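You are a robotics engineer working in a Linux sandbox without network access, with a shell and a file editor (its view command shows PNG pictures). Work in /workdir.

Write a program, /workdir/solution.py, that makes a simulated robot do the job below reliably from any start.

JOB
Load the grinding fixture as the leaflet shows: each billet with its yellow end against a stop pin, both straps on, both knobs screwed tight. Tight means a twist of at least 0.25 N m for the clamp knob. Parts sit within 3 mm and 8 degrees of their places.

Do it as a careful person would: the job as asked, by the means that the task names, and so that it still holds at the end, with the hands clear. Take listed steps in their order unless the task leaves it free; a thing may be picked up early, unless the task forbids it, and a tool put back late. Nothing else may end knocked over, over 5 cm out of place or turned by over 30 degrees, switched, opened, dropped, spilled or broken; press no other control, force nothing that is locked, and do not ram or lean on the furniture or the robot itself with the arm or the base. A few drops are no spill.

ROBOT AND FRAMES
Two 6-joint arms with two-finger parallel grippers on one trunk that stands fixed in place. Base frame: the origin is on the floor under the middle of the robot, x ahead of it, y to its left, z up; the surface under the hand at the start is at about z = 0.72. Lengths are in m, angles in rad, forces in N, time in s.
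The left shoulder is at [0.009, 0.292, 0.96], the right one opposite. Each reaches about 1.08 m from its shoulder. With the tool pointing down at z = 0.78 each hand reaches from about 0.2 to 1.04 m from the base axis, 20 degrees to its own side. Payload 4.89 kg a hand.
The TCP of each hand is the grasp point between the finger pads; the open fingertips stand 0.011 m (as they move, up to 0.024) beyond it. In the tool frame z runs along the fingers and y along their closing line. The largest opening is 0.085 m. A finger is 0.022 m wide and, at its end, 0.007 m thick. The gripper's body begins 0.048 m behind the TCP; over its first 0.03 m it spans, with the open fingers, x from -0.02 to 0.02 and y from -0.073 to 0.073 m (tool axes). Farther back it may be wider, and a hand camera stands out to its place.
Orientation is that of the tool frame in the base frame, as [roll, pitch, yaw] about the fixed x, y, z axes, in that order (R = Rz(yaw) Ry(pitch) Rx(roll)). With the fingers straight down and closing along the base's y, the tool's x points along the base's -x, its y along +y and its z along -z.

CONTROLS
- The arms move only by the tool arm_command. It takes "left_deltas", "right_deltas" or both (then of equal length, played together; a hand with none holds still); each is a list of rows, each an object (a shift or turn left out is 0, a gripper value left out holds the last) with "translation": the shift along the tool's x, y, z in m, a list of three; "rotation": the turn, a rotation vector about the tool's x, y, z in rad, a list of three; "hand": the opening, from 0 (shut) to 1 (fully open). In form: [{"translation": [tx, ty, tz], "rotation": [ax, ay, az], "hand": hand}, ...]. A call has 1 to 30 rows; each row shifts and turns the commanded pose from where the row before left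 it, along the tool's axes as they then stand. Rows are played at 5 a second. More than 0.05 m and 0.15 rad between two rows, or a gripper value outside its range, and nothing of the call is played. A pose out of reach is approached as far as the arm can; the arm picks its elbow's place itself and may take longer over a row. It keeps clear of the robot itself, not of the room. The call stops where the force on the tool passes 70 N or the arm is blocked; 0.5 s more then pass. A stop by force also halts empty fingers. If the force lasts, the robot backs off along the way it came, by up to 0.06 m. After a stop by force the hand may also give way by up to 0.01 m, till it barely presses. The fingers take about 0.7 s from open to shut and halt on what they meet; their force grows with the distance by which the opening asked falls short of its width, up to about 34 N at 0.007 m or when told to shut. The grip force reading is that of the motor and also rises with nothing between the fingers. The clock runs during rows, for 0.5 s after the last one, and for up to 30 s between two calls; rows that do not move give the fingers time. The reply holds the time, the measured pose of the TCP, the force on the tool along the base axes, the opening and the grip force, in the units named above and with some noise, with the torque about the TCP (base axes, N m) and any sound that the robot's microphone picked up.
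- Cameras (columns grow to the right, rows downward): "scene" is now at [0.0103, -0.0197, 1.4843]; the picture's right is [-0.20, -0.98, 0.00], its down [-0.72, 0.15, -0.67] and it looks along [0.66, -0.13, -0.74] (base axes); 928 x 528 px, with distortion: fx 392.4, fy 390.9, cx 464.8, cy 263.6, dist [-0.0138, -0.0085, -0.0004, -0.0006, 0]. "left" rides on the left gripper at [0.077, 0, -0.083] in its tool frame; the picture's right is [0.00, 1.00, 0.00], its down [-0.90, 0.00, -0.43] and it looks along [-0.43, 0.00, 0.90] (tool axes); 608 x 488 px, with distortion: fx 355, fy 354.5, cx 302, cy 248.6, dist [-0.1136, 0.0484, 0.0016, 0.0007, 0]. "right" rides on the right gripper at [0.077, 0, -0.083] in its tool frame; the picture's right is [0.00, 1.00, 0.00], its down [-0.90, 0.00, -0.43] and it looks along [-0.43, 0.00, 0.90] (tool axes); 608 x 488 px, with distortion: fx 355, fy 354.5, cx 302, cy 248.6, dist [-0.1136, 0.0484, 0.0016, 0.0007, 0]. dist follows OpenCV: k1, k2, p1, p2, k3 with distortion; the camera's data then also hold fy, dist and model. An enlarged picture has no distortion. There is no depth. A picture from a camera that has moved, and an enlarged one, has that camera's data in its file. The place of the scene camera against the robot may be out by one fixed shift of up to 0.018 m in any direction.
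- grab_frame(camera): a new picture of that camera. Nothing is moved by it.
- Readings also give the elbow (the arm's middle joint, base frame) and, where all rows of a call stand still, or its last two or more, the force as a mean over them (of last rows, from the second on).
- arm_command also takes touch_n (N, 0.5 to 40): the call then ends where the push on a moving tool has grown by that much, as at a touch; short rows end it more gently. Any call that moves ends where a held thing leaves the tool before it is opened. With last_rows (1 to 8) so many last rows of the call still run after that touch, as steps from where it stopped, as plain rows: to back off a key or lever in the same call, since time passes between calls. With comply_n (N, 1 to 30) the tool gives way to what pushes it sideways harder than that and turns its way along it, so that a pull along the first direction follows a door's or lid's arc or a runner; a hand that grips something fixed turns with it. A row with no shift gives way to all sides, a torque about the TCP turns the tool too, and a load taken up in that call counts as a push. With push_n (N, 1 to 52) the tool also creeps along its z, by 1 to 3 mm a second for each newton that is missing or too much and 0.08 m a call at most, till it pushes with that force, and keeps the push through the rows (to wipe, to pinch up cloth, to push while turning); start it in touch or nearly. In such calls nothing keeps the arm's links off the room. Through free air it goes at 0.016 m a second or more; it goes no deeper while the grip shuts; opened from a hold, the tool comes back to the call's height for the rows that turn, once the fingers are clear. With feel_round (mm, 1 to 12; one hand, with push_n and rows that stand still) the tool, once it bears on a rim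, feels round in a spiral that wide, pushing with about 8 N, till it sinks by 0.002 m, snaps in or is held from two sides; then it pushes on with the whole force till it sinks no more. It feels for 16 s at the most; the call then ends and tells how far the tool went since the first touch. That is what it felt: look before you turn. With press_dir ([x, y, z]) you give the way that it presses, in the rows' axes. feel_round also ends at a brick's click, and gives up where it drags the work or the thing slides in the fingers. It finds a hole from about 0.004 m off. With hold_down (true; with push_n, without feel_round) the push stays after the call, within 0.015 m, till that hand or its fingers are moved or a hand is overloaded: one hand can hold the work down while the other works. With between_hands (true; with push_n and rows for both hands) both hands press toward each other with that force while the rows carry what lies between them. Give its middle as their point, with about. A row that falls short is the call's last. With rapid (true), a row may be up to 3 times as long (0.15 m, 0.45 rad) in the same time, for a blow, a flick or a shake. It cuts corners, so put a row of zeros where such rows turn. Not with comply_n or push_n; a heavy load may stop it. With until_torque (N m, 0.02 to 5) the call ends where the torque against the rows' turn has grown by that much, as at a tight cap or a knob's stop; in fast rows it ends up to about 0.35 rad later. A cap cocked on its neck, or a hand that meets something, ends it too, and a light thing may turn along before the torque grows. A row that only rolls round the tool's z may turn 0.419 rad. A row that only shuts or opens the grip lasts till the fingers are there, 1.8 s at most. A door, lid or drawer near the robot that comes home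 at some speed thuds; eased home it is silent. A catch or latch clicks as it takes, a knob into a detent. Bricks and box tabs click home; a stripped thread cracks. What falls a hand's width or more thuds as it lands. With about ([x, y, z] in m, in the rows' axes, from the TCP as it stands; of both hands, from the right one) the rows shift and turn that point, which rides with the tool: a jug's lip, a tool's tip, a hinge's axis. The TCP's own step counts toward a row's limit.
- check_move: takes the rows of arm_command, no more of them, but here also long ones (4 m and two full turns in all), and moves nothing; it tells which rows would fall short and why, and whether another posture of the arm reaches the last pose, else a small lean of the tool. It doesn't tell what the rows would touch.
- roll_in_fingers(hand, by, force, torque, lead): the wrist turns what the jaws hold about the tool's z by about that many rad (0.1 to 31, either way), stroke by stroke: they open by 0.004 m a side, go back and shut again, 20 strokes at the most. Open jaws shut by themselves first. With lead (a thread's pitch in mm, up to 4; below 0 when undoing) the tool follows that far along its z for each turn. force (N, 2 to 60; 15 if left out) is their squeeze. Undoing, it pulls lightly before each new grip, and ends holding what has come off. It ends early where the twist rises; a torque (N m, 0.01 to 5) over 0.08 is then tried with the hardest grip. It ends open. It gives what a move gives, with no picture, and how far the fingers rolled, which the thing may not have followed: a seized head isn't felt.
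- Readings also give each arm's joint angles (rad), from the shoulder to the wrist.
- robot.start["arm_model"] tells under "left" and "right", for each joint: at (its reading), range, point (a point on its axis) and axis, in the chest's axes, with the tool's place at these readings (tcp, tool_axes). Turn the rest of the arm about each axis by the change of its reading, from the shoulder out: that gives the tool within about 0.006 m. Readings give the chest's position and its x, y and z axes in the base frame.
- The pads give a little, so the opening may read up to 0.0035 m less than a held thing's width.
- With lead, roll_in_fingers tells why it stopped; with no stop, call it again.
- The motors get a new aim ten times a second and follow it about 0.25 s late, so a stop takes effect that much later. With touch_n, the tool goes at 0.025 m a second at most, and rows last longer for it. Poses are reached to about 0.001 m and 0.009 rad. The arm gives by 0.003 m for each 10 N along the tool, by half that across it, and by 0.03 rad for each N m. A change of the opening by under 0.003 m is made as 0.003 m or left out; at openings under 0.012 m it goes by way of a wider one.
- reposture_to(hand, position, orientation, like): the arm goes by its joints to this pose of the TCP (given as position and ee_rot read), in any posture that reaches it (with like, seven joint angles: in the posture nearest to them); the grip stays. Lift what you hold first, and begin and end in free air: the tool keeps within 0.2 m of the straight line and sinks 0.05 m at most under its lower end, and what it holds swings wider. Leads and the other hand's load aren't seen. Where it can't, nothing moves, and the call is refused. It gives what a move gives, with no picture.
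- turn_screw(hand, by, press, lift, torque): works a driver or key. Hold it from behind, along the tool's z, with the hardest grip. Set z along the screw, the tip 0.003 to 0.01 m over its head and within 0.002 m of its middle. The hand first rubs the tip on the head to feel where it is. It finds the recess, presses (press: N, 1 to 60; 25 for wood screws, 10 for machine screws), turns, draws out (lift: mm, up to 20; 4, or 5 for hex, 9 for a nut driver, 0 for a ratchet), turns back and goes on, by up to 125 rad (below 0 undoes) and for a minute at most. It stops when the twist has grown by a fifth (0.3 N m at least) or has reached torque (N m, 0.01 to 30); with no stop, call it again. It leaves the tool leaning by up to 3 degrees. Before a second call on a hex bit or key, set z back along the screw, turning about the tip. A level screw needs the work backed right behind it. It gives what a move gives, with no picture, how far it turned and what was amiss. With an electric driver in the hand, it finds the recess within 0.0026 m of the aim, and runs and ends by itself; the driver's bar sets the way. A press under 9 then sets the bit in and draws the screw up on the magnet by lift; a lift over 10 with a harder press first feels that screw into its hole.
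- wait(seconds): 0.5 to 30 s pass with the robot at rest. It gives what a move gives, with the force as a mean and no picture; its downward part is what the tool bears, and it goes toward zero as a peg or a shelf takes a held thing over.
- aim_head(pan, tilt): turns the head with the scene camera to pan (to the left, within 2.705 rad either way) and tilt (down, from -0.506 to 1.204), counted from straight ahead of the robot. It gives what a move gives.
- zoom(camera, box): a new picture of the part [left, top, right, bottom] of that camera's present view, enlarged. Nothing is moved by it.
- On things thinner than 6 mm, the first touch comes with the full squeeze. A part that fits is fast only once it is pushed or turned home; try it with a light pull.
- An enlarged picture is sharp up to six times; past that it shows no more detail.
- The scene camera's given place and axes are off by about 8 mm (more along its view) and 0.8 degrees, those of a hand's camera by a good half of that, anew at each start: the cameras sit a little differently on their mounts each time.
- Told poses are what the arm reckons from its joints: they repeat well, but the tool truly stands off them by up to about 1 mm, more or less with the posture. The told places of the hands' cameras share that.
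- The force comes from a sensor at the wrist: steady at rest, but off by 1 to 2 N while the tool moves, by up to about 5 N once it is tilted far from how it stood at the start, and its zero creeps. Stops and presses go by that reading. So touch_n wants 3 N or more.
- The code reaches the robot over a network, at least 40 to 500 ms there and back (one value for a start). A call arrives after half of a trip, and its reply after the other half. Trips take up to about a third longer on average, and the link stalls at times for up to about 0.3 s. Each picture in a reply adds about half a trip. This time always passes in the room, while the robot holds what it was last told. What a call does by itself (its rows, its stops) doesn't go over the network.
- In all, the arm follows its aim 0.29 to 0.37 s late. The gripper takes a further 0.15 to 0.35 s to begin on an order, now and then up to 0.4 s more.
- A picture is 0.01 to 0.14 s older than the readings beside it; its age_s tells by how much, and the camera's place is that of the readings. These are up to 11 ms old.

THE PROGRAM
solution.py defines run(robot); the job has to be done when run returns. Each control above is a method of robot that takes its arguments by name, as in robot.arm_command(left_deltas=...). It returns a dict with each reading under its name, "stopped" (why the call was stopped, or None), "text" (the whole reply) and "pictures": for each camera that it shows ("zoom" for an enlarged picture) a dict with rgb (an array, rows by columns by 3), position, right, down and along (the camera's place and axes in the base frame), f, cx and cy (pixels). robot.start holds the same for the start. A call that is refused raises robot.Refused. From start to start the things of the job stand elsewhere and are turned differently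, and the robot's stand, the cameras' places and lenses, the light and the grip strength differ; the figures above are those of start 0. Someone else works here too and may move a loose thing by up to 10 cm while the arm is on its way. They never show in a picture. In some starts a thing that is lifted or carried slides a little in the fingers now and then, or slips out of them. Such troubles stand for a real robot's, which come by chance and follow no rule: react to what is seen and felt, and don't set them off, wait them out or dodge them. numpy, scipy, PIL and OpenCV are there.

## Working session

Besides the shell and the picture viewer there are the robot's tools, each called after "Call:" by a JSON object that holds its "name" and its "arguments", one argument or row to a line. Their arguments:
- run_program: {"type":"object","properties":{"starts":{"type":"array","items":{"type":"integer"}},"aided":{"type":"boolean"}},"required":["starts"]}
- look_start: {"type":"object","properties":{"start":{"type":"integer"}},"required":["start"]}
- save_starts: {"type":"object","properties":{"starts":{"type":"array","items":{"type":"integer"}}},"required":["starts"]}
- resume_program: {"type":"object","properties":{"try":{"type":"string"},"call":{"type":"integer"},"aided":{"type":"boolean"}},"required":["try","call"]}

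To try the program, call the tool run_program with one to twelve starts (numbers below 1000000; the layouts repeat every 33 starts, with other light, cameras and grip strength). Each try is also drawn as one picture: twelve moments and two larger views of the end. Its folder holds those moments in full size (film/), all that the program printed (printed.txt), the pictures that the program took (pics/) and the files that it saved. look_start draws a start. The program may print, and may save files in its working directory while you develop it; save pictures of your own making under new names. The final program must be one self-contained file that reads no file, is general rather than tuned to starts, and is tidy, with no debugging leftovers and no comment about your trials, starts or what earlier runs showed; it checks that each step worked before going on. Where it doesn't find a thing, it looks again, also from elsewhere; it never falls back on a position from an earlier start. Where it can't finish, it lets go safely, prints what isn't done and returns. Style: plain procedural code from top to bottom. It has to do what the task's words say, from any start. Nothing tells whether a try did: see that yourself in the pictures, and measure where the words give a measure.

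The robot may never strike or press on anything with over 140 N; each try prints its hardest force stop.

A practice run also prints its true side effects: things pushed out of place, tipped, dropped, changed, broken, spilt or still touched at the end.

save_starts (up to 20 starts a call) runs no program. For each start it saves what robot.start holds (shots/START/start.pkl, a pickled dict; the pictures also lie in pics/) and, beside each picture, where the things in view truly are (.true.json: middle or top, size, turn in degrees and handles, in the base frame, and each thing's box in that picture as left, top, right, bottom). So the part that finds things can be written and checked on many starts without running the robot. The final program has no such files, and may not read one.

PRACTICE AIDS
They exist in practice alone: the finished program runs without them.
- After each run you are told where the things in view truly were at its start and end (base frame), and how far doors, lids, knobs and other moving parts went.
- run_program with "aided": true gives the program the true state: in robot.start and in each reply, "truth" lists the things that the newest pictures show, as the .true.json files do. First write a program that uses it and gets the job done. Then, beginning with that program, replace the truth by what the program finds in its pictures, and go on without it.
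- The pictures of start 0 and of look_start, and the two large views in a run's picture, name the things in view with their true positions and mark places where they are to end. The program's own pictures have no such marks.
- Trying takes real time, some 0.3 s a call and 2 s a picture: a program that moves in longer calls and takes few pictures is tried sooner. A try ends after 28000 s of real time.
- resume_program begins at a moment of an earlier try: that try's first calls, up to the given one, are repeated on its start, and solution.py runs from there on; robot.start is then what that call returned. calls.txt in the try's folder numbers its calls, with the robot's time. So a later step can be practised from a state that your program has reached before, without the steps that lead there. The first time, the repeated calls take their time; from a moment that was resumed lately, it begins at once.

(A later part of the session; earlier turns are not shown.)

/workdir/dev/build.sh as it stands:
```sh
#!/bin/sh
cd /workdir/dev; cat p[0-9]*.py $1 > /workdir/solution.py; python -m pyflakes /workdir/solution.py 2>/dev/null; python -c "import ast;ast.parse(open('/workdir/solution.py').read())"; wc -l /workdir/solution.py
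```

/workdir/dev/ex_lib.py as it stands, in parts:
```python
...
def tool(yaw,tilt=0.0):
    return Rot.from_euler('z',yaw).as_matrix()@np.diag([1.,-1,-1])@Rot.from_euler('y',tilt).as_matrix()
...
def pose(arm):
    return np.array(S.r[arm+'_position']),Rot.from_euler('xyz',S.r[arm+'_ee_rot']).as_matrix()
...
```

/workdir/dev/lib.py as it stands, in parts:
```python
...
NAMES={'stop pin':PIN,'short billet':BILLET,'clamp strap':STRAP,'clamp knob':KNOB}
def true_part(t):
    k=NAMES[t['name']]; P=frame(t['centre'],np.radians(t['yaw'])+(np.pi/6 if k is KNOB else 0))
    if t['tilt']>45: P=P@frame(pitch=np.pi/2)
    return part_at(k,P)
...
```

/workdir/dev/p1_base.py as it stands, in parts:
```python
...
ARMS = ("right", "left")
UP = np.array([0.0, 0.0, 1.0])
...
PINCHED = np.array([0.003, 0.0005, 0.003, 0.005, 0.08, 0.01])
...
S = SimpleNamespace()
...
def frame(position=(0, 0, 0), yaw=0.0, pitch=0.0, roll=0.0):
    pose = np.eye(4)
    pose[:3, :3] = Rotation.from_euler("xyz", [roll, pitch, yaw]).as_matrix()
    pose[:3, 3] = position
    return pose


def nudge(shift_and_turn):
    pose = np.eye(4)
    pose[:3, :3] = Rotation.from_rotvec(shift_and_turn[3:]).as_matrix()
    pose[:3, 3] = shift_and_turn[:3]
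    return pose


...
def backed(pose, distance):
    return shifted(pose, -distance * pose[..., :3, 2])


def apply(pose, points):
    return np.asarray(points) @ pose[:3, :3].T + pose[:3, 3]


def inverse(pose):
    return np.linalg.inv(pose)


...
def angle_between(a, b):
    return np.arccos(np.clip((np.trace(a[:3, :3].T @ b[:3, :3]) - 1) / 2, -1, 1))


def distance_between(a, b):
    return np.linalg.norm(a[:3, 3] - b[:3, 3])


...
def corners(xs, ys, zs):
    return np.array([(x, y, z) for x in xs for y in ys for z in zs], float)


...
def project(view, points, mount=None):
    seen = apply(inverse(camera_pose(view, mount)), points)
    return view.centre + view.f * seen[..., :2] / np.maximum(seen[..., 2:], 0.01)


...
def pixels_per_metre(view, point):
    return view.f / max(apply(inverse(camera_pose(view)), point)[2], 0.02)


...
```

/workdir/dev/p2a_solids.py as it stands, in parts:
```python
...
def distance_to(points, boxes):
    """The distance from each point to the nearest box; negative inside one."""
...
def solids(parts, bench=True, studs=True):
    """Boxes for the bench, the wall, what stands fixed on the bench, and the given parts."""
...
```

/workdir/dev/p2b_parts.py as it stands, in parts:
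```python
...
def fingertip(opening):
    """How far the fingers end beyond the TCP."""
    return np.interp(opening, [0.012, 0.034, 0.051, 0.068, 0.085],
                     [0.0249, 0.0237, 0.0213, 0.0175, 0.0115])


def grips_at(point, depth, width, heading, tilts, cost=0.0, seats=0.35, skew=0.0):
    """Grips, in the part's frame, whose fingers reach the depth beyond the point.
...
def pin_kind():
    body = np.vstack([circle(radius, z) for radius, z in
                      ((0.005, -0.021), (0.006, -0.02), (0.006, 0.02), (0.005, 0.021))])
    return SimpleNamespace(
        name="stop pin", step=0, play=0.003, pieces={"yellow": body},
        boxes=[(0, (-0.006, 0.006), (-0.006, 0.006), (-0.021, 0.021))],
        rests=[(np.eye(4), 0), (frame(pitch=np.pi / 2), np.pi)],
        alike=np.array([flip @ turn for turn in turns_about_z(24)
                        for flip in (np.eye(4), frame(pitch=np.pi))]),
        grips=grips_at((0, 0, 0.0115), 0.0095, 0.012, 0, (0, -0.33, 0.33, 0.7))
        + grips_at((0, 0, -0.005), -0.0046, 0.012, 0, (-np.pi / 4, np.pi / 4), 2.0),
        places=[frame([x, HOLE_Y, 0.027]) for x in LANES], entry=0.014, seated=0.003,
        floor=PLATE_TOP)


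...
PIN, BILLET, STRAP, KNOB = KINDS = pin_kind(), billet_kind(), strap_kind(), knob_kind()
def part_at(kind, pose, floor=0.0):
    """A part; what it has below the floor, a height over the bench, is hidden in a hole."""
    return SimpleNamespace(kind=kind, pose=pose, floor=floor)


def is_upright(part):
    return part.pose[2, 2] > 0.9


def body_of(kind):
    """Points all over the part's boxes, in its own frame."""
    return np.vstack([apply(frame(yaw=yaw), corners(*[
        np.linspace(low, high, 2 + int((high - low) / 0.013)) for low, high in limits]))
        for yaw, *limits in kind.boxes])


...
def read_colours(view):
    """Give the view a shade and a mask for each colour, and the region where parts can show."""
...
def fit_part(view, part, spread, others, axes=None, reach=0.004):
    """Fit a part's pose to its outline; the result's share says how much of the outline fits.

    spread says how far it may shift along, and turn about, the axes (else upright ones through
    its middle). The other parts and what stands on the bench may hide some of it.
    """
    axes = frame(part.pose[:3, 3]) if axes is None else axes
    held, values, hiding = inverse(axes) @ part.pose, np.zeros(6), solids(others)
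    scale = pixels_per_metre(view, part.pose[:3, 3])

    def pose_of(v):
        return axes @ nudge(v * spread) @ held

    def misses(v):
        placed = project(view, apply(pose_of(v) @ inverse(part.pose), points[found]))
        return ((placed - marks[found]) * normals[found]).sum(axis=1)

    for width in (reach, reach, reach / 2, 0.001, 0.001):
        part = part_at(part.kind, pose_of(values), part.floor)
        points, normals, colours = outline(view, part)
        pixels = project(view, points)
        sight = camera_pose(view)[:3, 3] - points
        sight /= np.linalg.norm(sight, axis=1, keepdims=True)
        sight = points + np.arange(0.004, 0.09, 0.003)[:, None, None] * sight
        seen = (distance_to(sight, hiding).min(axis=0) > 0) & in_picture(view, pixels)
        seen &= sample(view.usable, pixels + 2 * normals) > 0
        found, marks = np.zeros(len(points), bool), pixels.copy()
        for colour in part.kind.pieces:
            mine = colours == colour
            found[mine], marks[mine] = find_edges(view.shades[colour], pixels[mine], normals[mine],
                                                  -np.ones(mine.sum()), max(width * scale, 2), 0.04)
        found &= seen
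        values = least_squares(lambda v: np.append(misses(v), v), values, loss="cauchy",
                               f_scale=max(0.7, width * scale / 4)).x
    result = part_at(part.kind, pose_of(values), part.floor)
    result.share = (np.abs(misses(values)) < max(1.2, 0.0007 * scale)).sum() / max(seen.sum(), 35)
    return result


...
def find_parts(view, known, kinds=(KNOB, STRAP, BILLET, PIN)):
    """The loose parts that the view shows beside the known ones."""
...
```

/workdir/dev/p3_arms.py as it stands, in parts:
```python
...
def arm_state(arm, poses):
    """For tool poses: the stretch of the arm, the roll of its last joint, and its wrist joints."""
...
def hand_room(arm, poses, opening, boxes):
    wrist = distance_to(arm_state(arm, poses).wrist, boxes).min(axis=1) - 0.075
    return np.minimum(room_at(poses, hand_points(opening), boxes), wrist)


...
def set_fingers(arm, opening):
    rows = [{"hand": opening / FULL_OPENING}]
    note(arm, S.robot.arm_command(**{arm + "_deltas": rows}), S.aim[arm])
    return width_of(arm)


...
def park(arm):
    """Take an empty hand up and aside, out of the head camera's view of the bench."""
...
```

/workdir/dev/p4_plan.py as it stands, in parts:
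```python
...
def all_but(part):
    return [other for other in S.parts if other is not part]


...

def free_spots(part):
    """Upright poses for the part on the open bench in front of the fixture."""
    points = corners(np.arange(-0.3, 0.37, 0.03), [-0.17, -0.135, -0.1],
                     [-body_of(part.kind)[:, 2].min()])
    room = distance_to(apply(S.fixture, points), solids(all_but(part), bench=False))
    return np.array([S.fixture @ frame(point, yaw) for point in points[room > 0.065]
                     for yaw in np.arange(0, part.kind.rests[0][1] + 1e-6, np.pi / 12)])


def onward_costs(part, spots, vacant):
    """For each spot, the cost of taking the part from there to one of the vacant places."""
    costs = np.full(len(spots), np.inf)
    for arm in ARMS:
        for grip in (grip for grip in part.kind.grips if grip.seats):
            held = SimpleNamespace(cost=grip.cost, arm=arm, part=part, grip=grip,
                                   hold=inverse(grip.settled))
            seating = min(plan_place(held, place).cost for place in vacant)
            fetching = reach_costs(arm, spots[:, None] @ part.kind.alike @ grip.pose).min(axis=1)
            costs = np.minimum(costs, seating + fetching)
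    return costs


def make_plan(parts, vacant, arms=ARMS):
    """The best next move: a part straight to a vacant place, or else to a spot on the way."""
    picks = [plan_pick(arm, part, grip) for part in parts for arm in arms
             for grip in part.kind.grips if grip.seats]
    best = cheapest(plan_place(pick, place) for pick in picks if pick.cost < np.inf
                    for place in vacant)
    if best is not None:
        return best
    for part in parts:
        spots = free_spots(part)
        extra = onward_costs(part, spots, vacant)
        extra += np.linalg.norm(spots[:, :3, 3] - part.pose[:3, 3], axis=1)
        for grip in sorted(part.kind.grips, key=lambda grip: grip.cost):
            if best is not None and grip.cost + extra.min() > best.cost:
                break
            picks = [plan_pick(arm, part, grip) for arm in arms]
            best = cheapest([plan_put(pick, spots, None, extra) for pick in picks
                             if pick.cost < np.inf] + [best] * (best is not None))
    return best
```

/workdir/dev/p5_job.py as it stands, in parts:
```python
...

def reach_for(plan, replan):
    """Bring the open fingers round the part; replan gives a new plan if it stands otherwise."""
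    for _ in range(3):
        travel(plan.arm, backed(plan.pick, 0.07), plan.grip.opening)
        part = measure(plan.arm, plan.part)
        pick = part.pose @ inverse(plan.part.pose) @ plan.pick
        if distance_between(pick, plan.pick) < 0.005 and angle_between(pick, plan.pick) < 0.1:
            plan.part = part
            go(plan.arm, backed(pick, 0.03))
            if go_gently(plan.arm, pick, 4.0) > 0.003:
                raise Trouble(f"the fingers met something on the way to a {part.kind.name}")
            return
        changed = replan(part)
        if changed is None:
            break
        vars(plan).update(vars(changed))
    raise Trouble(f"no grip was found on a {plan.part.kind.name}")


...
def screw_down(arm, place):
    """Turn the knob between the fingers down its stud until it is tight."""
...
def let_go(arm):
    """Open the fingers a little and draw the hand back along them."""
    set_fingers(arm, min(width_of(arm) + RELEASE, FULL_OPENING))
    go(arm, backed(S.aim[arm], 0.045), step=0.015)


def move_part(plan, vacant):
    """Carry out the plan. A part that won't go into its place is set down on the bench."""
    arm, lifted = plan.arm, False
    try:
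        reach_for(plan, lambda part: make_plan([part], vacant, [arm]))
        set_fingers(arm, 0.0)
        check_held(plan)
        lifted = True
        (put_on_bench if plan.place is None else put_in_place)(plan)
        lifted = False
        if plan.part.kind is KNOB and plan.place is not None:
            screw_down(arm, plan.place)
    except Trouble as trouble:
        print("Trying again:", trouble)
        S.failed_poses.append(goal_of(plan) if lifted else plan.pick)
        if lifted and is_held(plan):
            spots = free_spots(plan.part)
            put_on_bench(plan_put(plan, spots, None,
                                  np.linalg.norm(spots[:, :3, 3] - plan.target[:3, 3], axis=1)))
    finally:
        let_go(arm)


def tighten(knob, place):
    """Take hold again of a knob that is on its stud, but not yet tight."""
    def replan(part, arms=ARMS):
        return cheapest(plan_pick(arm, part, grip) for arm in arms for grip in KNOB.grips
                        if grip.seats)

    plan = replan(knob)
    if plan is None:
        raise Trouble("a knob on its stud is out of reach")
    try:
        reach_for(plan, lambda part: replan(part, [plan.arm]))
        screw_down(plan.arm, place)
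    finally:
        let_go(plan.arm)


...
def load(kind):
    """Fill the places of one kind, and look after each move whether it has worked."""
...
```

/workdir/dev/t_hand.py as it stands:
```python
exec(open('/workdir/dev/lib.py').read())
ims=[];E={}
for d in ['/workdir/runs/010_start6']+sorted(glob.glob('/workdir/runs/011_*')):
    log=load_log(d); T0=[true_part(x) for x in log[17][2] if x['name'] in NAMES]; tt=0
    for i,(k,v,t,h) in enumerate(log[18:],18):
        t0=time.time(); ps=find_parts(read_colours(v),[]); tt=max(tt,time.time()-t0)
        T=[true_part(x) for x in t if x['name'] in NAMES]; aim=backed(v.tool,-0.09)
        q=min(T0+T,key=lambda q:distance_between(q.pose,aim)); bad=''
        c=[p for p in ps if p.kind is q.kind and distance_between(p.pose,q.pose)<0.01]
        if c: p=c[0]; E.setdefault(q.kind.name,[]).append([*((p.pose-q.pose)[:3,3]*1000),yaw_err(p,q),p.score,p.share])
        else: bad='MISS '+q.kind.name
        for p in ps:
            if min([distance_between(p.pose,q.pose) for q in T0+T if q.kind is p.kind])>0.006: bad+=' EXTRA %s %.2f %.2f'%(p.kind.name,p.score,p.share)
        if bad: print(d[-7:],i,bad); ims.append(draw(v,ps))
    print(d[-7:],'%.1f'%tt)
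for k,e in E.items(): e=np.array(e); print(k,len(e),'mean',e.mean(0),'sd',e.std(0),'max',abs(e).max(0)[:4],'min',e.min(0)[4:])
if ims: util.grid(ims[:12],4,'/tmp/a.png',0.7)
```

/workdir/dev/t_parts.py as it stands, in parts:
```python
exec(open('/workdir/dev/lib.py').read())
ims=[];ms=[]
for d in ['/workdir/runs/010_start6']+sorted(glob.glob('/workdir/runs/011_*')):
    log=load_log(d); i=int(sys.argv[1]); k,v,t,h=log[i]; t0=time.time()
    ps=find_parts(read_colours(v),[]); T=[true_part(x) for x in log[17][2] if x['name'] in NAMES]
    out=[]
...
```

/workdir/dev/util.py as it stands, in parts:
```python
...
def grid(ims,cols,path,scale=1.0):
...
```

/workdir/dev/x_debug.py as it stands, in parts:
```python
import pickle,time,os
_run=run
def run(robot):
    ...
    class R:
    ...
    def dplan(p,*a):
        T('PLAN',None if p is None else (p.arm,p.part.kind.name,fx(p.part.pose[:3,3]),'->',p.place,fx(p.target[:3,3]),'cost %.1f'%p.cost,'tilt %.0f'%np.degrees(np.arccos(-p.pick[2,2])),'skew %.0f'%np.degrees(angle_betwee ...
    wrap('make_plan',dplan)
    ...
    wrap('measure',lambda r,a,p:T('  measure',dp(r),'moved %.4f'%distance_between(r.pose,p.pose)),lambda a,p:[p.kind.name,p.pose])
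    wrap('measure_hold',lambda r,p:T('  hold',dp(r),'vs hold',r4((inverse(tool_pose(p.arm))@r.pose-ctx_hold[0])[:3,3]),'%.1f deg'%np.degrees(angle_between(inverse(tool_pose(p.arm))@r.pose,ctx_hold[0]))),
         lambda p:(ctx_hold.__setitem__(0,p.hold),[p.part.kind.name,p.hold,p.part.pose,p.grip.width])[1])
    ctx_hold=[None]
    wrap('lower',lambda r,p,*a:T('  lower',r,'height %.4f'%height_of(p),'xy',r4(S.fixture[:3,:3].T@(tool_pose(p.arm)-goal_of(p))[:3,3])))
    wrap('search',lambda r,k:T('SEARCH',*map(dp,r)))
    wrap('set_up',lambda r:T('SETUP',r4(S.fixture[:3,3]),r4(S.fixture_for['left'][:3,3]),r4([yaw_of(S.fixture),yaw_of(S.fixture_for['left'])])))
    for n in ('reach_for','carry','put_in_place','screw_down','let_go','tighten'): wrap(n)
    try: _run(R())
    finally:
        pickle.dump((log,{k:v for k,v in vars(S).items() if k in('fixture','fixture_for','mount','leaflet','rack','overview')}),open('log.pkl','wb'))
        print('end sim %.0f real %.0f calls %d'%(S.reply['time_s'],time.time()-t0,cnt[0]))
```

```bash
cd /workdir/dev
python - <<'E'
s=open('p2b_parts.py').read()
old=s[s.index('    axes = frame(part.pose[:3, 3]) if axes is None else axes'):s.index('    for width in (reach, reach, reach / 2')]
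new='''    axes = frame(part.pose[:3, 3]) if axes is None else axes
    held, values, hiding = inverse(axes) @ part.pose, np.zeros(7), solids(others)
    scale = pixels_per_metre(view, part.pose[:3, 3])
    if part.kind is PIN and is_upright(part):
        spread = spread * [1, 1, 1, 1, 1, 0]

    def pose_of(v):
        return axes @ nudge(v[:6] * spread) @ held

    def misses(v):
        placed = project(view, apply(pose_of(v) @ inverse(part.pose), points[found]))
        return ((placed - marks[found]) * normals[found]).sum(axis=1) + 0.3 * v[6]

    def costs(v):
        miss, usual = misses(v), max(0.7, width * scale / 4)
        return np.append(0.5 * miss / (1 + (miss / usual) ** 2) ** 0.4, v)

'''
s=s.replace(old,new)
s=s.replace('''        values = least_squares(lambda v: np.append(misses(v), v), values, loss="cauchy",
                               f_scale=max(0.7, width * scale / 4)).x
''','''        values = least_squares(costs, values).x
''')
open('p2b_parts.py','w').write(s)
E
cat >> lib.py <<'E'
KN={k.name:k for k in KINDS}
def load_run(d):
    log,st=pickle.load(open('/workdir/runs/'+d+'/log.pkl','rb')); vars(S).update(st); S.failed_poses=[]
    return log
def entry(log,i):
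    e=log[i]; v=SimpleNamespace(**vars(e['view'])); v.rgb=cv2.imdecode(v.rgb,1)
    if v.camera in ARMS: v.tool,v.opening=e['hands'][v.camera]
    S.parts=[part_at(KN[n],p,f) for n,p,f in e['parts']]; S.placed=[part_at(KN[n],p,f) for n,p,f in e['placed']]
    return v,[t for t in e['truth'] or [] if t['name'] in NAMES]
def fx(p): return apply(inverse(S.fixture),p)
E
python t_hand.py | tail -4;  python t_parts.py 17 | cut -c1-420
cat > /tmp/t.py <<'E'
exec(open('/workdir/dev/lib.py').read())
log=load_run('012_start4'); ims=[]
for i in (18,33,34,36): ims.append(entry(log,i)[0].rgb[:488,:760])
util.grid(ims,2,'/tmp/a.png')
v,T=entry(log,36); S.parts=[p for p in S.parts if np.linalg.norm(fx(p.pose[:3,3])[:2]-[0.034,0.0356])>0.01]
p=find_parts(read_colours(v),S.parts,[PIN]); print([(fx(q.pose[:3,3]),q.pose[:3,2]) for q in p]); p=p[0]
for arm in ARMS:
    for g in PIN.grips[-4:]:
        P=p.pose@PIN.alike@g.pose; ok=(P[:,2,2]<-0.55)&(abs(P[:,2,1])<0.05)
        for q in P[ok]: st=arm_state(arm,q); print(arm,g.opening,q[:3,2],st.stretch.round(3),st.roll.round(2),hand_room(arm,np.array([q,backed(q,0.03)]),g.opening,solids(S.parts)))
E
python /tmp/t.py
```

```text
stop pin 32 mean [-0.0488 -0.569   0.      0.      0.8305  0.9878] sd [0.6082 0.8605 0.     0.     0.0335 0.0187] max [1.7548 1.6659 0.     0.    ] min [0.7676 0.92  ]
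strap 16 mean [ 0.0979 -0.3896  0.      0.0671  0.9126  0.9906] sd [0.4052 0.9252 0.     0.2641 0.0287 0.0254] max [0.9867 1.8182 0.     0.5642] min [0.8496 0.9   ]
knob 16 mean [-0.1012 -0.7816  0.      0.0468  0.6277  1.    ] sd [0.533  0.9924 0.     0.3374 0.0181 0.    ] max [1.2099 2.5476 0.     0.7211] min [0.6001 1.    ]
billet 27 mean [-0.2938  0.2025  0.5     0.0712  0.8316  0.9611] sd [0.5094 0.9815 0.     0.4021 0.0779 0.0248] max [1.1389 1.8297 0.5    1.0076] min [0.6087 0.9   ]
_start6 3.0s let(0,-1,0|-1 0.83 0.98) let(0,-2,0|-1 0.86 1.00) let(1,-0,0|0 0.89 1.00) let(2,-1,0|-0 0.88 1.00) nob(-1,1,0|-1 0.66 1.00) nob(-2,1,0|0 0.64 1.00) pin(-0,-1,0|0 0.80 1.00) pin(-1,-0,-0|0 0.77 1.00) pin(-1,-0,0|0 0.76 1.00) pin(-1,-1,0|0 0.85 1.00) rap(-0,1,0|0 0.91 0.90) rap(-1,-0,0|-1 0.90 0.91) EXTRA []
start12 3.0s let(-0,-0,0|1 0.89 1.00) let(-0,-1,0|-1 0.83 1.00) let(-0,-1,0|0 0.84 0.99) let(-0,-1,0|0 0.89 0.97) nob(-1,-2,-0|-0 0.66 1.00) nob(0,-2,0|1 0.67 1.00) pin(1,-1,0|0 0.74 1.00) pin(1,-1,0|0 0.75 1.00) pin(1,-1,0|0 0.75 1.00) pin(1,-1,0|0 0.76 1.00) rap(1,-1,-0|0 0.93 0.88) rap(1,-1,0|0 0.94 0.89) EXTRA []
start13 2.7s let(-0,0,0|0 0.88 0.98) let(-0,1,0|-0 0.86 1.00) let(0,0,0|1 0.84 1.00) let(1,0,0|1 0.88 1.00) nob(0,-1,0|-1 0.66 1.00) nob(0,-1,0|-2 0.67 1.00) pin(2,-1,-0|0 0.74 1.00) pin(2,-1,0|0 0.73 1.00) pin(2,-2,-0|0 0.73 1.00) pin(3,-1,-0|0 0.73 1.00) rap(1,-2,0|-0 0.93 1.00) rap(2,-2,0|0 0.90 1.00) EXTRA []
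start15 3.0s let(-0,0,0|0 0.75 0.97) let(-1,0,0|0 0.87 0.99) let(-2,-1,0|2 0.86 0.98) let(-2,2,0|0 0.80 0.98) nob(-0,-1,0|-1 0.62 1.00) nob(-1,-0,0|0 0.71 1.00) pin(2,-0,0|0 0.80 1.00) pin(2,-1,-0|0 0.79 1.00) pin(2,-1,0|0 0.80 1.00) pin(2,0,0|0 0.79 1.00) rap(0,-0,0|-0 0.92 0.96) rap(0,-1,-0|1 0.94 0.95) EXTRA []
start19 3.2s let(-1,2,0|-0 0.88 0.99) let(0,1,0|-0 0.89 1.00) let(0,1,0|0 0.89 1.00) let(1,1,0|1 0.89 1.00) nob(-0,1,0|-0 0.68 1.00) nob(0,1,0|0 0.64 1.00) pin(2,0,0|0 0.65 1.00) pin(2,0,0|0 0.67 1.00) pin(2,0,0|0 0.69 1.00) pin(3,1,0|0 0.58 1.00) rap(0,1,0|-0 0.92 0.93) rap(1,1,0|-1 0.91 0.92) EXTRA []
_start2 2.8s let(-0,1,0|-1 0.87 1.00) let(-1,-0,0|-1 0.81 0.97) let(-1,-1,0|1 0.86 0.98) let(1,-0,0|-0 0.84 1.00) nob(-1,0,-0|-1 0.73 1.00) nob(-1,0,0|-1 0.64 1.00) pin(-0,-0,0|0 0.72 1.00) pin(-0,-0,0|0 0.74 1.00) pin(0,0,0|0 0.73 1.00) pin(1,-1,0|0 0.73 1.00) rap(-0,-0,-0|-1 0.95 0.89) rap(0,0,0|1 0.94 0.89) EXTRA []
_start4 3.5s let(1,1,0|-0 0.84 0.99) let(1,1,0|-1 0.83 0.99) let(1,1,0|1 0.88 1.00) let(2,0,0|0 0.83 1.00) nob(0,1,0|-0 0.67 1.00) nob(0,1,0|0 0.72 1.00) pin(1,0,0|0 0.79 1.00) pin(2,1,0|0 0.76 1.00) pin(2,1,0|0 0.76 1.00) pin(2,1,0|0 0.77 1.00) rap(1,1,0|-0 0.94 0.90) rap(1,1,0|0 0.91 1.00) EXTRA []
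_start9 3.1s let(-0,-1,0|-0 0.82 0.98) let(1,-0,0|0 0.76 0.92) let(1,-1,1|1 0.87 0.99) let(1,0,1|0 0.90 1.00) nob(1,-1,0|-0 0.64 1.00) nob(1,-1,0|0 0.65 1.00) pin(2,-1,0|0 0.72 1.00) pin(2,-1,0|0 0.72 1.00) pin(2,-1,0|0 0.73 1.00) pin(2,-1,0|0 0.73 1.00) rap(1,-2,0|0 0.94 0.88) rap(2,-1,0|-0 0.95 0.88) EXTRA []
[(array([0.0226, 0.0466, 0.026 ]), array([0.9953, 0.0971, 0.    ]))]
right 0.03 [ 0.7038  0.0687 -0.7071] 0.671 -2.84 [-0.0028  0.0033]
right 0.03 [-0.7038 -0.0687 -0.7071] 1.002 0.2 [-0.0224 -0.0188]
right 0.020999999999999998 [ 0.7038  0.0687 -0.7071] 0.671 -2.84 [-0.0028  0.0007]
right 0.020999999999999998 [-0.7038 -0.0687 -0.7071] 1.002 0.2 [-0.0224 -0.0188]
right 0.03 [-0.7038 -0.0687 -0.7071] 1.002 -2.94 [-0.0224 -0.0188]
right 0.03 [ 0.7038  0.0687 -0.7071] 0.671 0.3 [-0.0028  0.0033]
right 0.020999999999999998 [-0.7038 -0.0687 -0.7071] 1.002 -2.94 [-0.0224 -0.0188]
right 0.020999999999999998 [ 0.7038  0.0687 -0.7071] 0.671 0.3 [-0.0028  0.0007]
left 0.03 [ 0.7038  0.0687 -0.7071] 0.601 2.81 [-0.0028  0.0033]
left 0.03 [-0.7038 -0.0687 -0.7071] 0.924 -0.21 [0.0022 0.0234]
left 0.020999999999999998 [ 0.7038  0.0687 -0.7071] 0.601 2.81 [-0.0028  0.0007]
left 0.020999999999999998 [-0.7038 -0.0687 -0.7071] 0.924 -0.21 [0.0018 0.023 ]
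left 0.03 [-0.7038 -0.0687 -0.7071] 0.924 2.93 [0.0022 0.0234]
left 0.03 [ 0.7038  0.0687 -0.7071] 0.601 -0.33 [-0.0028  0.0033]
left 0.020999999999999998 [-0.7038 -0.0687 -0.7071] 0.924 2.93 [0.0018 0.023 ]
left 0.020999999999999998 [ 0.7038  0.0687 -0.7071] 0.601 -0.33 [-0.0028  0.0007]
```

View /tmp/a.png

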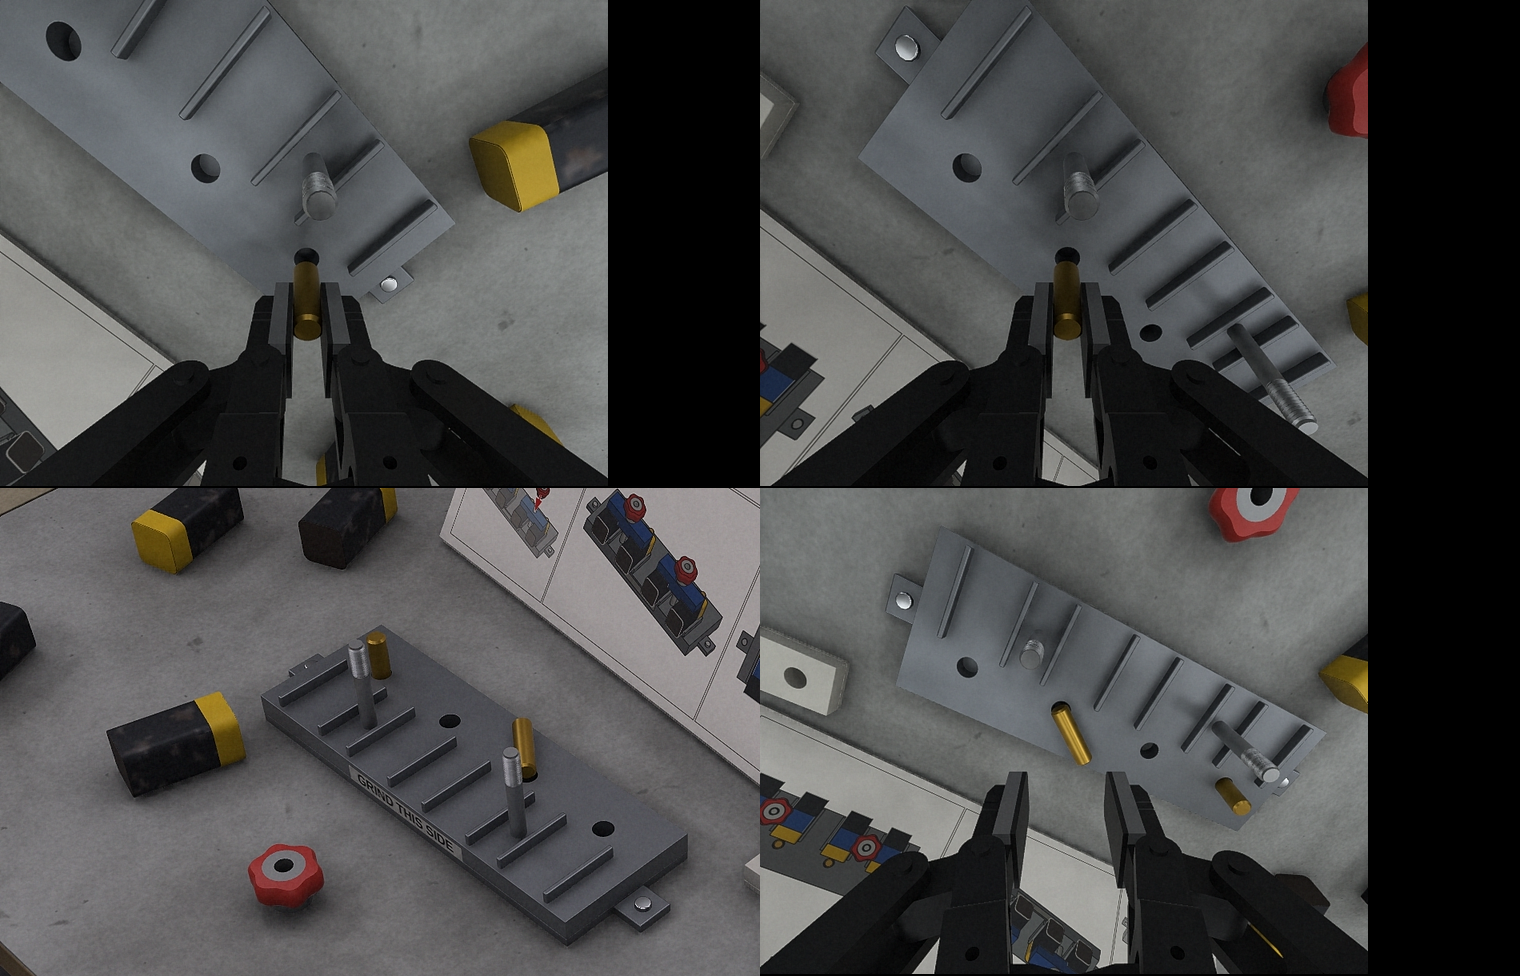

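```bash
cd /workdir/dev
cat > t_hold.py <<'E'
exec(open('/workdir/dev/lib.py').read())
for d in sys.argv[1:]:
    log=load_run(d)
    for i,e in enumerate(log):
        if e['ctx']!='measure_hold': continue
        v,T=entry(log,i); name,hold,pose,width=e['extra']; kind=KN[name]; read_colours(v)
        others=[p for p in S.parts if distance_between(p.pose,pose)>1e-6]
        ex=part_at(kind,v.tool@hold); pads=backed(v.tool,0.01-fingertip(width))
        f=fit_part(v,ex,PINCHED,others,pads)
        t=[true_part(t) for t in T if NAMES[t['name']] is kind]; k=np.argmin([distance_between(q.pose,ex.pose) for q in t]); tt=[x for x in T if NAMES[x['name']] is kind][k]
        loc=lambda p:((inverse(v.tool)@p.pose-hold)[:3,3]*1000).round(1)
        print(d,i,name,'true',loc(t[k]),'tilt',tt['tilt'],'fit',loc(f),'%.1f deg'%np.degrees(angle_between(f.pose,ex.pose)),'share %.2f'%f.share)
E
python t_hold.py 012_start4 012_start12 012_start19
```

```text
012_start4 18 stop pin true [ 0.6 -0.3  0.5] tilt 0 fit [ 0.1 -0.4  0.5] 0.5 deg share 0.89
012_start4 33 stop pin true [0.2 0.8 0.1] tilt 0 fit [ 0.1 -0.3  0.7] 0.4 deg share 1.00
012_start4 79 stop pin true [0.2 0.1 0.2] tilt 0 fit [-0.2  0.  -0.3] 1.2 deg share 1.00
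012_start12 20 stop pin true [0.1 0.4 0. ] tilt 1 fit [ 0.2 -0.2  1. ] 0.4 deg share 0.96
012_start12 26 stop pin true [ 0.4 -0.4 -0.4] tilt 0 fit [ 0.4 -0.4  1.2] 0.9 deg share 1.00
012_start19 19 stop pin true [-0.7 -0.4  0.4] tilt 0 fit [-1.   0.1 -0.5] 0.4 deg share 1.00
012_start19 88 stop pin true [1.2 1.  0.3] tilt 0 fit [-0.2 -0.   0. ] 0.7 deg share 0.68
```

```bash
cd /workdir/dev
python - <<'E'
s=open('p2b_parts.py').read()
s=s.replace('''(-np.pi / 4, np.pi / 4), 2.0),
''','''(-np.pi / 4, np.pi / 4), 2.0)
        + grips_at((0, 0, 0), 0.003, 0.012, 0, [np.pi / 2]),
''')
open('p2b_parts.py','w').write(s)
s=open('p4_plan.py').read()
a=s.index('def free_spots'); b=s.index('def onward_costs')
s=s[:a]+'''def free_spots(part):
    """Poses in which the part can rest on the open bench in front of the fixture."""
    points = corners(np.arange(-0.3, 0.37, 0.03), [-0.17, -0.135, -0.1], [0])
    room = distance_to(apply(S.fixture, points), solids(all_but(part), bench=False))
    spots = []
    for rest, period in part.kind.rests:
        height = -apply(rest, body_of(part.kind))[:, 2].min()
        spots += [S.fixture @ frame(point + height * UP, yaw) @ rest for point in points[room > 0.065]
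                  for yaw in np.arange(0, period + 1e-6, np.pi / 12)]
    return np.array(spots)


'''+s[b:]
s=s.replace('''    """For each spot, the cost of taking the part from there to one of the vacant places."""
    costs = np.full(len(spots), np.inf)
''','''    """For each spot, the cost of getting the part from there to one of the vacant places."""
    costs = np.full(len(spots), 8.0)
''')
s=s.replace('def make_plan(parts, vacant, arms=ARMS):','def make_plan(parts, vacant):').replace('for arm in arms','for arm in ARMS')
open('p4_plan.py','w').write(s)
s=open('p5_job.py').read()
s=s.replace('''            break
        vars(plan).update''','''            break
        if changed.arm != plan.arm:
            park(plan.arm)
        vars(plan).update''')
s=s.replace('''    arm, lifted = plan.arm, False
''','''    lifted = False
''').replace('make_plan([part], vacant, [arm])','make_plan([part], vacant)').replace('''        set_fingers(arm, 0.0)''','''        set_fingers(plan.arm, 0.0)''').replace('screw_down(arm, plan.place)','screw_down(plan.arm, plan.place)').replace('''    finally:
        let_go(arm)''','''    finally:
        let_go(plan.arm)''')
s=s.replace('def replan(part, arms=ARMS):','def replan(part):').replace('for arm in arms for grip','for arm in ARMS for grip').replace('reach_for(plan, lambda part: replan(part, [plan.arm]))','reach_for(plan, replan)')
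open('p5_job.py','w').write(s)
s=open('x_debug.py').read()
s=s.replace('np.arccos(-p.pick[2,2])','np.arccos(min(1,-p.pick[2,2]))')
s=s.replace('''    try: _run(R())
''','''    class Enough(Exception): pass
    nt=[0]; import builtins
    def pr(*a):
        T('PRINT',*a); nt[0]+=1
        if nt[0]<4 or not a[0].startswith('Trying'): builtins.print(*a)
        if nt[0]>MAX_TROUBLES and a[0].startswith('Trying'): raise Enough()
    globals()['print']=lambda *a,**k: builtins.print(*a,**k) if k else pr(*a)
    try: _run(R())
    except Enough: pass
''').replace("        print('end sim","        builtins.print('end sim").replace('_run=run','_run=run; MAX_TROUBLES=6')
open('x_debug.py','w').write(s)
E
cat > /tmp/t.py <<'E'
exec(open('/workdir/dev/lib.py').read())
log=load_run('012_start4')
v,T=entry(log,36); S.parts=[p for p in S.parts if np.linalg.norm(fx(p.pose[:3,3])[:2]-[0.034,0.0356])>0.01]
p=find_parts(read_colours(v),S.parts,[PIN])[0]; S.parts.append(p)
for _ in range(3):
    t=time.time(); q=make_plan([p],[1,2]); print(time.time()-t,q.arm,q.cost,q.place,q.pick[:3,2],fx(q.target[:3,3]),q.target[:3,2]); p.pose=q.target
E
python /tmp/t.py; ./build.sh x_debug.py
```

```text
0.1891930103302002 left 13.017684469829781 None [ 0.  0. -1.] [ 0.09  -0.17   0.006] [ 0.9659 -0.2587  0.    ]
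0.2593989372253418 left 4.4883487140181195 None [ 0.683  -0.183  -0.7071] [ 0.09  -0.17   0.021] [-0. -0. -1.]
0.14862871170043945 left 0.103134189622997 2 [ 0.  0. -1.] [0.0356 0.0364 0.0271] [-0. -0. -1.]
1335 /workdir/solution.py
```

Call:
{"name": "run_program", "arguments": {
  "starts": [0,2,19,9,4,12],
  "aided": true
}}

```text
start 0: the program ran to its end; ended at 1473 s after 680 calls; force stops 0; side effects: none; picture: runs/013_start0/film.png
truly, at the start (base frame, m): stop pin middle [0.699, -0.323, 0.745], turned -135.0 degrees; short billet middle [0.885, 0.214, 0.736], turned -30.0 degrees; stop pin middle [0.668, -0.354, 0.745], turned -135.0 degrees; short billet middle [0.901, 0.1, 0.736], turned -121.0 degrees; stop pin middle [0.637, -0.385, 0.745], turned -135.0 degrees; short billet middle [1.06, 0.082, 0.736], turned 26.0 degrees; stop pin middle [0.573, -0.428, 0.741], turned -132.0 degrees; short billet middle [0.986, 0.047, 0.736], turned -164.0 degrees; clamp strap middle [0.561, -0.247, 0.73], turned -124.0 degrees; clamp strap middle [0.579, -0.313, 0.73], turned -129.0 degrees; clamp knob middle [0.631, -0.079, 0.733], turned -87.0 degrees; clamp knob middle [0.517, -0.192, 0.733], turned 156.0 degrees
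truly, at the end (base frame, m): stop pin middle [0.728, -0.216, 0.747], turned -72.0 degrees; short billet middle [0.699, -0.187, 0.756], turned -135.0 degrees; stop pin middle [0.774, -0.171, 0.747], turned -84.0 degrees; short billet middle [0.744, -0.143, 0.756], turned -135.0 degrees; short billet middle [0.838, -0.049, 0.756], turned -135.0 degrees; stop pin middle [0.867, -0.078, 0.747], turned -6.0 degrees; short billet middle [0.792, -0.094, 0.756], turned -135.0 degrees; clamp strap middle [0.561, -0.247, 0.73], turned -124.0 degrees; clamp strap middle [0.579, -0.313, 0.73], turned -129.0 degrees; clamp knob middle [0.631, -0.079, 0.733], turned -87.0 degrees; clamp knob middle [0.517, -0.192, 0.733], turned 156.0 degrees; leaflet middle [0.997, -0.302, 0.853], turned -133.0 degrees
Trying again: the stop pin didn't go into its place
Trying again: a stop pin is no longer where it was
Stopped: not every billet is in its place. Not done: billets, straps, knobs
end sim 1472 real 1829 calls 680

start 2: the program ran to its end; ended at 1089 s after 519 calls; force stops 0; side effects: none; picture: runs/013_start2/film.png
truly, at the start (base frame, m): stop pin middle [0.735, -0.217, 0.745], turned -135.0 degrees; short billet middle [0.825, 0.248, 0.736], turned -14.0 degrees; stop pin middle [0.704, -0.248, 0.745], turned -135.0 degrees; short billet middle [0.787, 0.154, 0.736], turned -128.0 degrees; stop pin middle [0.672, -0.279, 0.745], turned -135.0 degrees; short billet middle [1.01, 0.201, 0.736], turned 52.0 degrees; stop pin middle [0.649, -0.41, 0.741], turned -118.0 degrees; short billet middle [1.043, 0.025, 0.736], turned -168.0 degrees; clamp strap middle [0.586, -0.095, 0.73], turned 101.0 degrees; clamp strap middle [0.624, -0.24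, 0.73], turned -128.0 degrees; clamp knob middle [0.642, 0.044, 0.733], turned 89.0 degrees; clamp knob middle [0.531, -0.185, 0.733], turned 76.0 degrees
truly, at the end (base frame, m): stop pin middle [0.902, 0.028, 0.747], turned -117.0 degrees; short billet middle [0.873, 0.057, 0.756], turned -135.0 degrees; stop pin middle [0.857, -0.017, 0.747], turned -84.0 degrees; short billet middle [0.829, 0.012, 0.756], turned -135.0 degrees; stop pin middle [0.809, -0.065, 0.747], turned -83.0 degrees; short billet middle [0.735, -0.081, 0.756], turned -135.0 degrees; stop pin middle [0.764, -0.11, 0.747], turned -58.0 degrees; short billet middle [0.779, -0.035, 0.756], turned -134.0 degrees; clamp strap middle [0.586, -0.095, 0.73], turned 101.0 degrees; clamp strap middle [0.624, -0.24, 0.73], turned -128.0 degrees; clamp knob middle [0.642, 0.044, 0.733], turned 89.0 degrees; clamp knob middle [0.531, -0.185, 0.733], turned 76.0 degrees; leaflet middle [1.014, -0.261, 0.853], turned -134.0 degrees
Trying again: a billet is no longer where it was
Trying again: a billet is no longer where it was
Stopped: not every billet is in its place. Not done: billets, straps, knobs
end sim 1089 real 1414 calls 519

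start 19: the program ran to its end; ended at 920 s after 290 calls; force stops 0; side effects: none; picture: runs/013_start19/film.png
truly, at the start (base frame, m): stop pin middle [0.77, -0.111, 0.745], turned -135.0 degrees; short billet middle [0.955, 0.437, 0.736], turned -110.0 degrees; stop pin middle [0.739, -0.142, 0.745], turned -135.0 degrees; short billet middle [0.903, 0.333, 0.736], turned -122.0 degrees; stop pin middle [0.708, -0.173, 0.745], turned -135.0 degrees; short billet middle [1.103, 0.251, 0.736], turned 22.0 degrees; stop pin middle [0.622, -0.11, 0.741], turned -28.0 degrees; short billet middle [1.036, 0.077, 0.736], turned -143.0 degrees; clamp strap middle [0.617, -0.028, 0.73], turned -112.0 degrees; clamp strap middle [0.702, -0.094, 0.73], turned -145.0 degrees; clamp knob middle [0.621, 0.125, 0.733], turned 141.0 degrees; clamp knob middle [0.536, 0.026, 0.733], turned 65.0 degrees
truly, at the end (base frame, m): stop pin middle [0.799, -0.004, 0.747], turned -109.0 degrees; short billet middle [0.816, 0.07, 0.756], turned -135.0 degrees; short billet middle [0.771, 0.025, 0.756], turned -135.0 degrees; short billet middle [0.864, 0.118, 0.756], turned -135.0 degrees; stop pin middle [0.892, 0.089, 0.747], turned 45.0 degrees; short billet middle [0.909, 0.164, 0.756], turned -135.0 degrees; clamp strap middle [0.89, 0.138, 0.777], turned 45.0 degrees; clamp strap middle [0.796, 0.044, 0.777], turned -135.0 degrees; clamp knob middle [0.89, 0.137, 0.8], turned 96.0 degrees; clamp knob middle [0.796, 0.044, 0.8], turned 42.0 degrees
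Trying again: the billet isn't in the fingers
The fixture is loaded and both knobs are tight.
end sim 919 real 1133 calls 290

start 9: the program ran to its end; ended at 799 s after 250 calls; force stops 0; side effects: none; picture: runs/013_start9/film.png
truly, at the start (base frame, m): stop pin middle [0.873, -0.084, 0.745], turned -90.0 degrees; short billet middle [0.688, 0.474, 0.736], turned -74.0 degrees; stop pin middle [0.873, -0.128, 0.745], turned -90.0 degrees; short billet middle [0.639, 0.211, 0.736], turned -125.0 degrees; stop pin middle [0.873, -0.172, 0.745], turned -90.0 degrees; short billet middle [0.81, 0.424, 0.736], turned 93.0 degrees; stop pin middle [0.873, -0.216, 0.745], turned -90.0 degrees; short billet middle [0.912, 0.264, 0.736], turned 154.0 degrees; clamp strap middle [0.712, -0.017, 0.73], turned -71.0 degrees; clamp strap middle [0.748, -0.175, 0.73], turned -89.0 degrees; clamp knob middle [0.627, -0.055, 0.733], turned 30.0 degrees; clamp knob middle [0.588, -0.145, 0.733], turned -60.0 degrees
truly, at the end (base frame, m): stop pin middle [0.818, 0.012, 0.747], turned -13.0 degrees; short billet middle [0.777, 0.144, 0.756], turned -90.0 degrees; stop pin middle [0.818, 0.076, 0.747], turned -13.0 degrees; short billet middle [0.777, 0.012, 0.756], turned -90.0 degrees; stop pin middle [0.818, 0.208, 0.747], turned -39.0 degrees; short billet middle [0.777, 0.076, 0.756], turned -90.0 degrees; stop pin middle [0.818, 0.144, 0.747], turned -13.0 degrees; short billet middle [0.777, 0.208, 0.756], turned -90.0 degrees; clamp strap middle [0.781, 0.177, 0.777], turned -90.0 degrees; clamp strap middle [0.782, 0.044, 0.777], turned -90.0 degrees; clamp knob middle [0.782, 0.044, 0.8], turned 12.0 degrees; clamp knob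 middle [0.782, 0.176, 0.8], turned -82.0 degrees; finger nut middle [0.658, 0.655, 0.727], turned -90.0 degrees
The fixture is loaded and both knobs are tight.
end sim 798 real 1037 calls 250

start 4: the program ran to its end; ended at 949 s after 313 calls; force stops 0; side effects: none; picture: runs/013_start4/film.png
truly, at the start (base frame, m): stop pin middle [0.735, -0.076, 0.745], turned -135.0 degrees; short billet middle [0.928, 0.426, 0.736], turned 66.0 degrees; stop pin middle [0.674, -0.095, 0.741], turned -156.0 degrees; short billet middle [0.843, 0.286, 0.736], turned -151.0 degrees; stop pin middle [0.672, -0.138, 0.745], turned -135.0 degrees; short billet middle [1.067, 0.316, 0.736], turned 59.0 degrees; stop pin middle [0.641, -0.169, 0.745], turned -135.0 degrees; short billet middle [1.07, 0.209, 0.736], turned -114.0 degrees; clamp strap middle [0.627, 0.064, 0.73], turned -102.0 degrees; clamp strap middle [0.597, -0.073, 0.73], turned 14.0 degrees; clamp knob middle [0.731, 0.207, 0.733], turned 172.0 degrees; clamp knob middle [0.534, 0.006, 0.733], turned -153.0 degrees
truly, at the end (base frame, m): stop pin middle [0.809, 0.076, 0.747], turned -109.0 degrees; short billet middle [0.873, 0.199, 0.756], turned -135.0 degrees; stop pin middle [0.902, 0.17, 0.747], turned -135.0 degrees; short billet middle [0.78, 0.105, 0.756], turned -135.0 degrees; stop pin middle [0.764, 0.031, 0.747], turned -109.0 degrees; short billet middle [0.828, 0.153, 0.756], turned -135.0 degrees; stop pin middle [0.857, 0.124, 0.747], turned -58.0 degrees; short billet middle [0.735, 0.06, 0.756], turned -135.0 degrees; clamp strap middle [0.854, 0.173, 0.777], turned 45.0 degrees; clamp strap middle [0.762, 0.079, 0.777], turned 45.0 degrees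; clamp knob middle [0.761, 0.079, 0.8], turned 138.0 degrees; clamp knob middle [0.854, 0.173, 0.8], turned -177.0 degrees
Trying again: the left hand didn't get where it should (None)
Trying again: the left hand didn't get where it should (None)
Trying again: the left hand didn't get where it should (None)
The fixture is loaded and both knobs are tight.
end sim 948 real 1247 calls 313

start 12: the program ran to its end; ended at 992 s after 299 calls; force stops 0; side effects: none; picture: runs/013_start12/film.png
truly, at the start (base frame, m): stop pin middle [0.873, -0.084, 0.745], turned -90.0 degrees; short billet middle [0.628, 0.446, 0.736], turned -120.0 degrees; stop pin middle [0.873, -0.128, 0.745], turned -90.0 degrees; short billet middle [0.633, 0.255, 0.736], turned -73.0 degrees; stop pin middle [0.873, -0.172, 0.745], turned -90.0 degrees; short billet middle [0.729, 0.402, 0.736], turned 80.0 degrees; stop pin middle [0.873, -0.216, 0.745], turned -90.0 degrees; short billet middle [0.928, 0.298, 0.736], turned -93.0 degrees; clamp strap middle [0.663, -0.088, 0.73], turned 86.0 degrees; clamp strap middle [0.717, -0.105, 0.73], turned -102.0 degrees; clamp knob middle [0.654, 0.005, 0.733], turned -169.0 degrees; clamp knob middle [0.671, -0.28, 0.733], turned -144.0 degrees
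truly, at the end (base frame, m): stop pin middle [0.818, 0.012, 0.747], turned -13.0 degrees; short billet middle [0.777, 0.144, 0.756], turned -90.0 degrees; stop pin middle [0.818, 0.076, 0.747], turned -13.0 degrees; short billet middle [0.777, 0.012, 0.756], turned -90.0 degrees; stop pin middle [0.818, 0.208, 0.747], turned -70.0 degrees; short billet middle [0.777, 0.208, 0.756], turned -90.0 degrees; stop pin middle [0.818, 0.144, 0.747], turned -5.0 degrees; short billet middle [0.777, 0.076, 0.756], turned -90.0 degrees; clamp strap middle [0.782, 0.044, 0.777], turned 90.0 degrees; clamp strap middle [0.782, 0.176, 0.777], turned -90.0 degrees; clamp knob middle [0.782, 0.044, 0.8], turned 157.0 degrees; clamp knob middle [0.782, 0.176, 0.8], turned -157.0 degrees; finger nut middle [0.658, 0.655, 0.727], turned -90.0 degrees
Trying again: the left hand didn't get where it should (stopped in row 6 (left hand): the held thing left the tool; the commanded pose is now the measured one)
The fixture is loaded and both knobs are tight.
end sim 991 real 1236 calls 299
```

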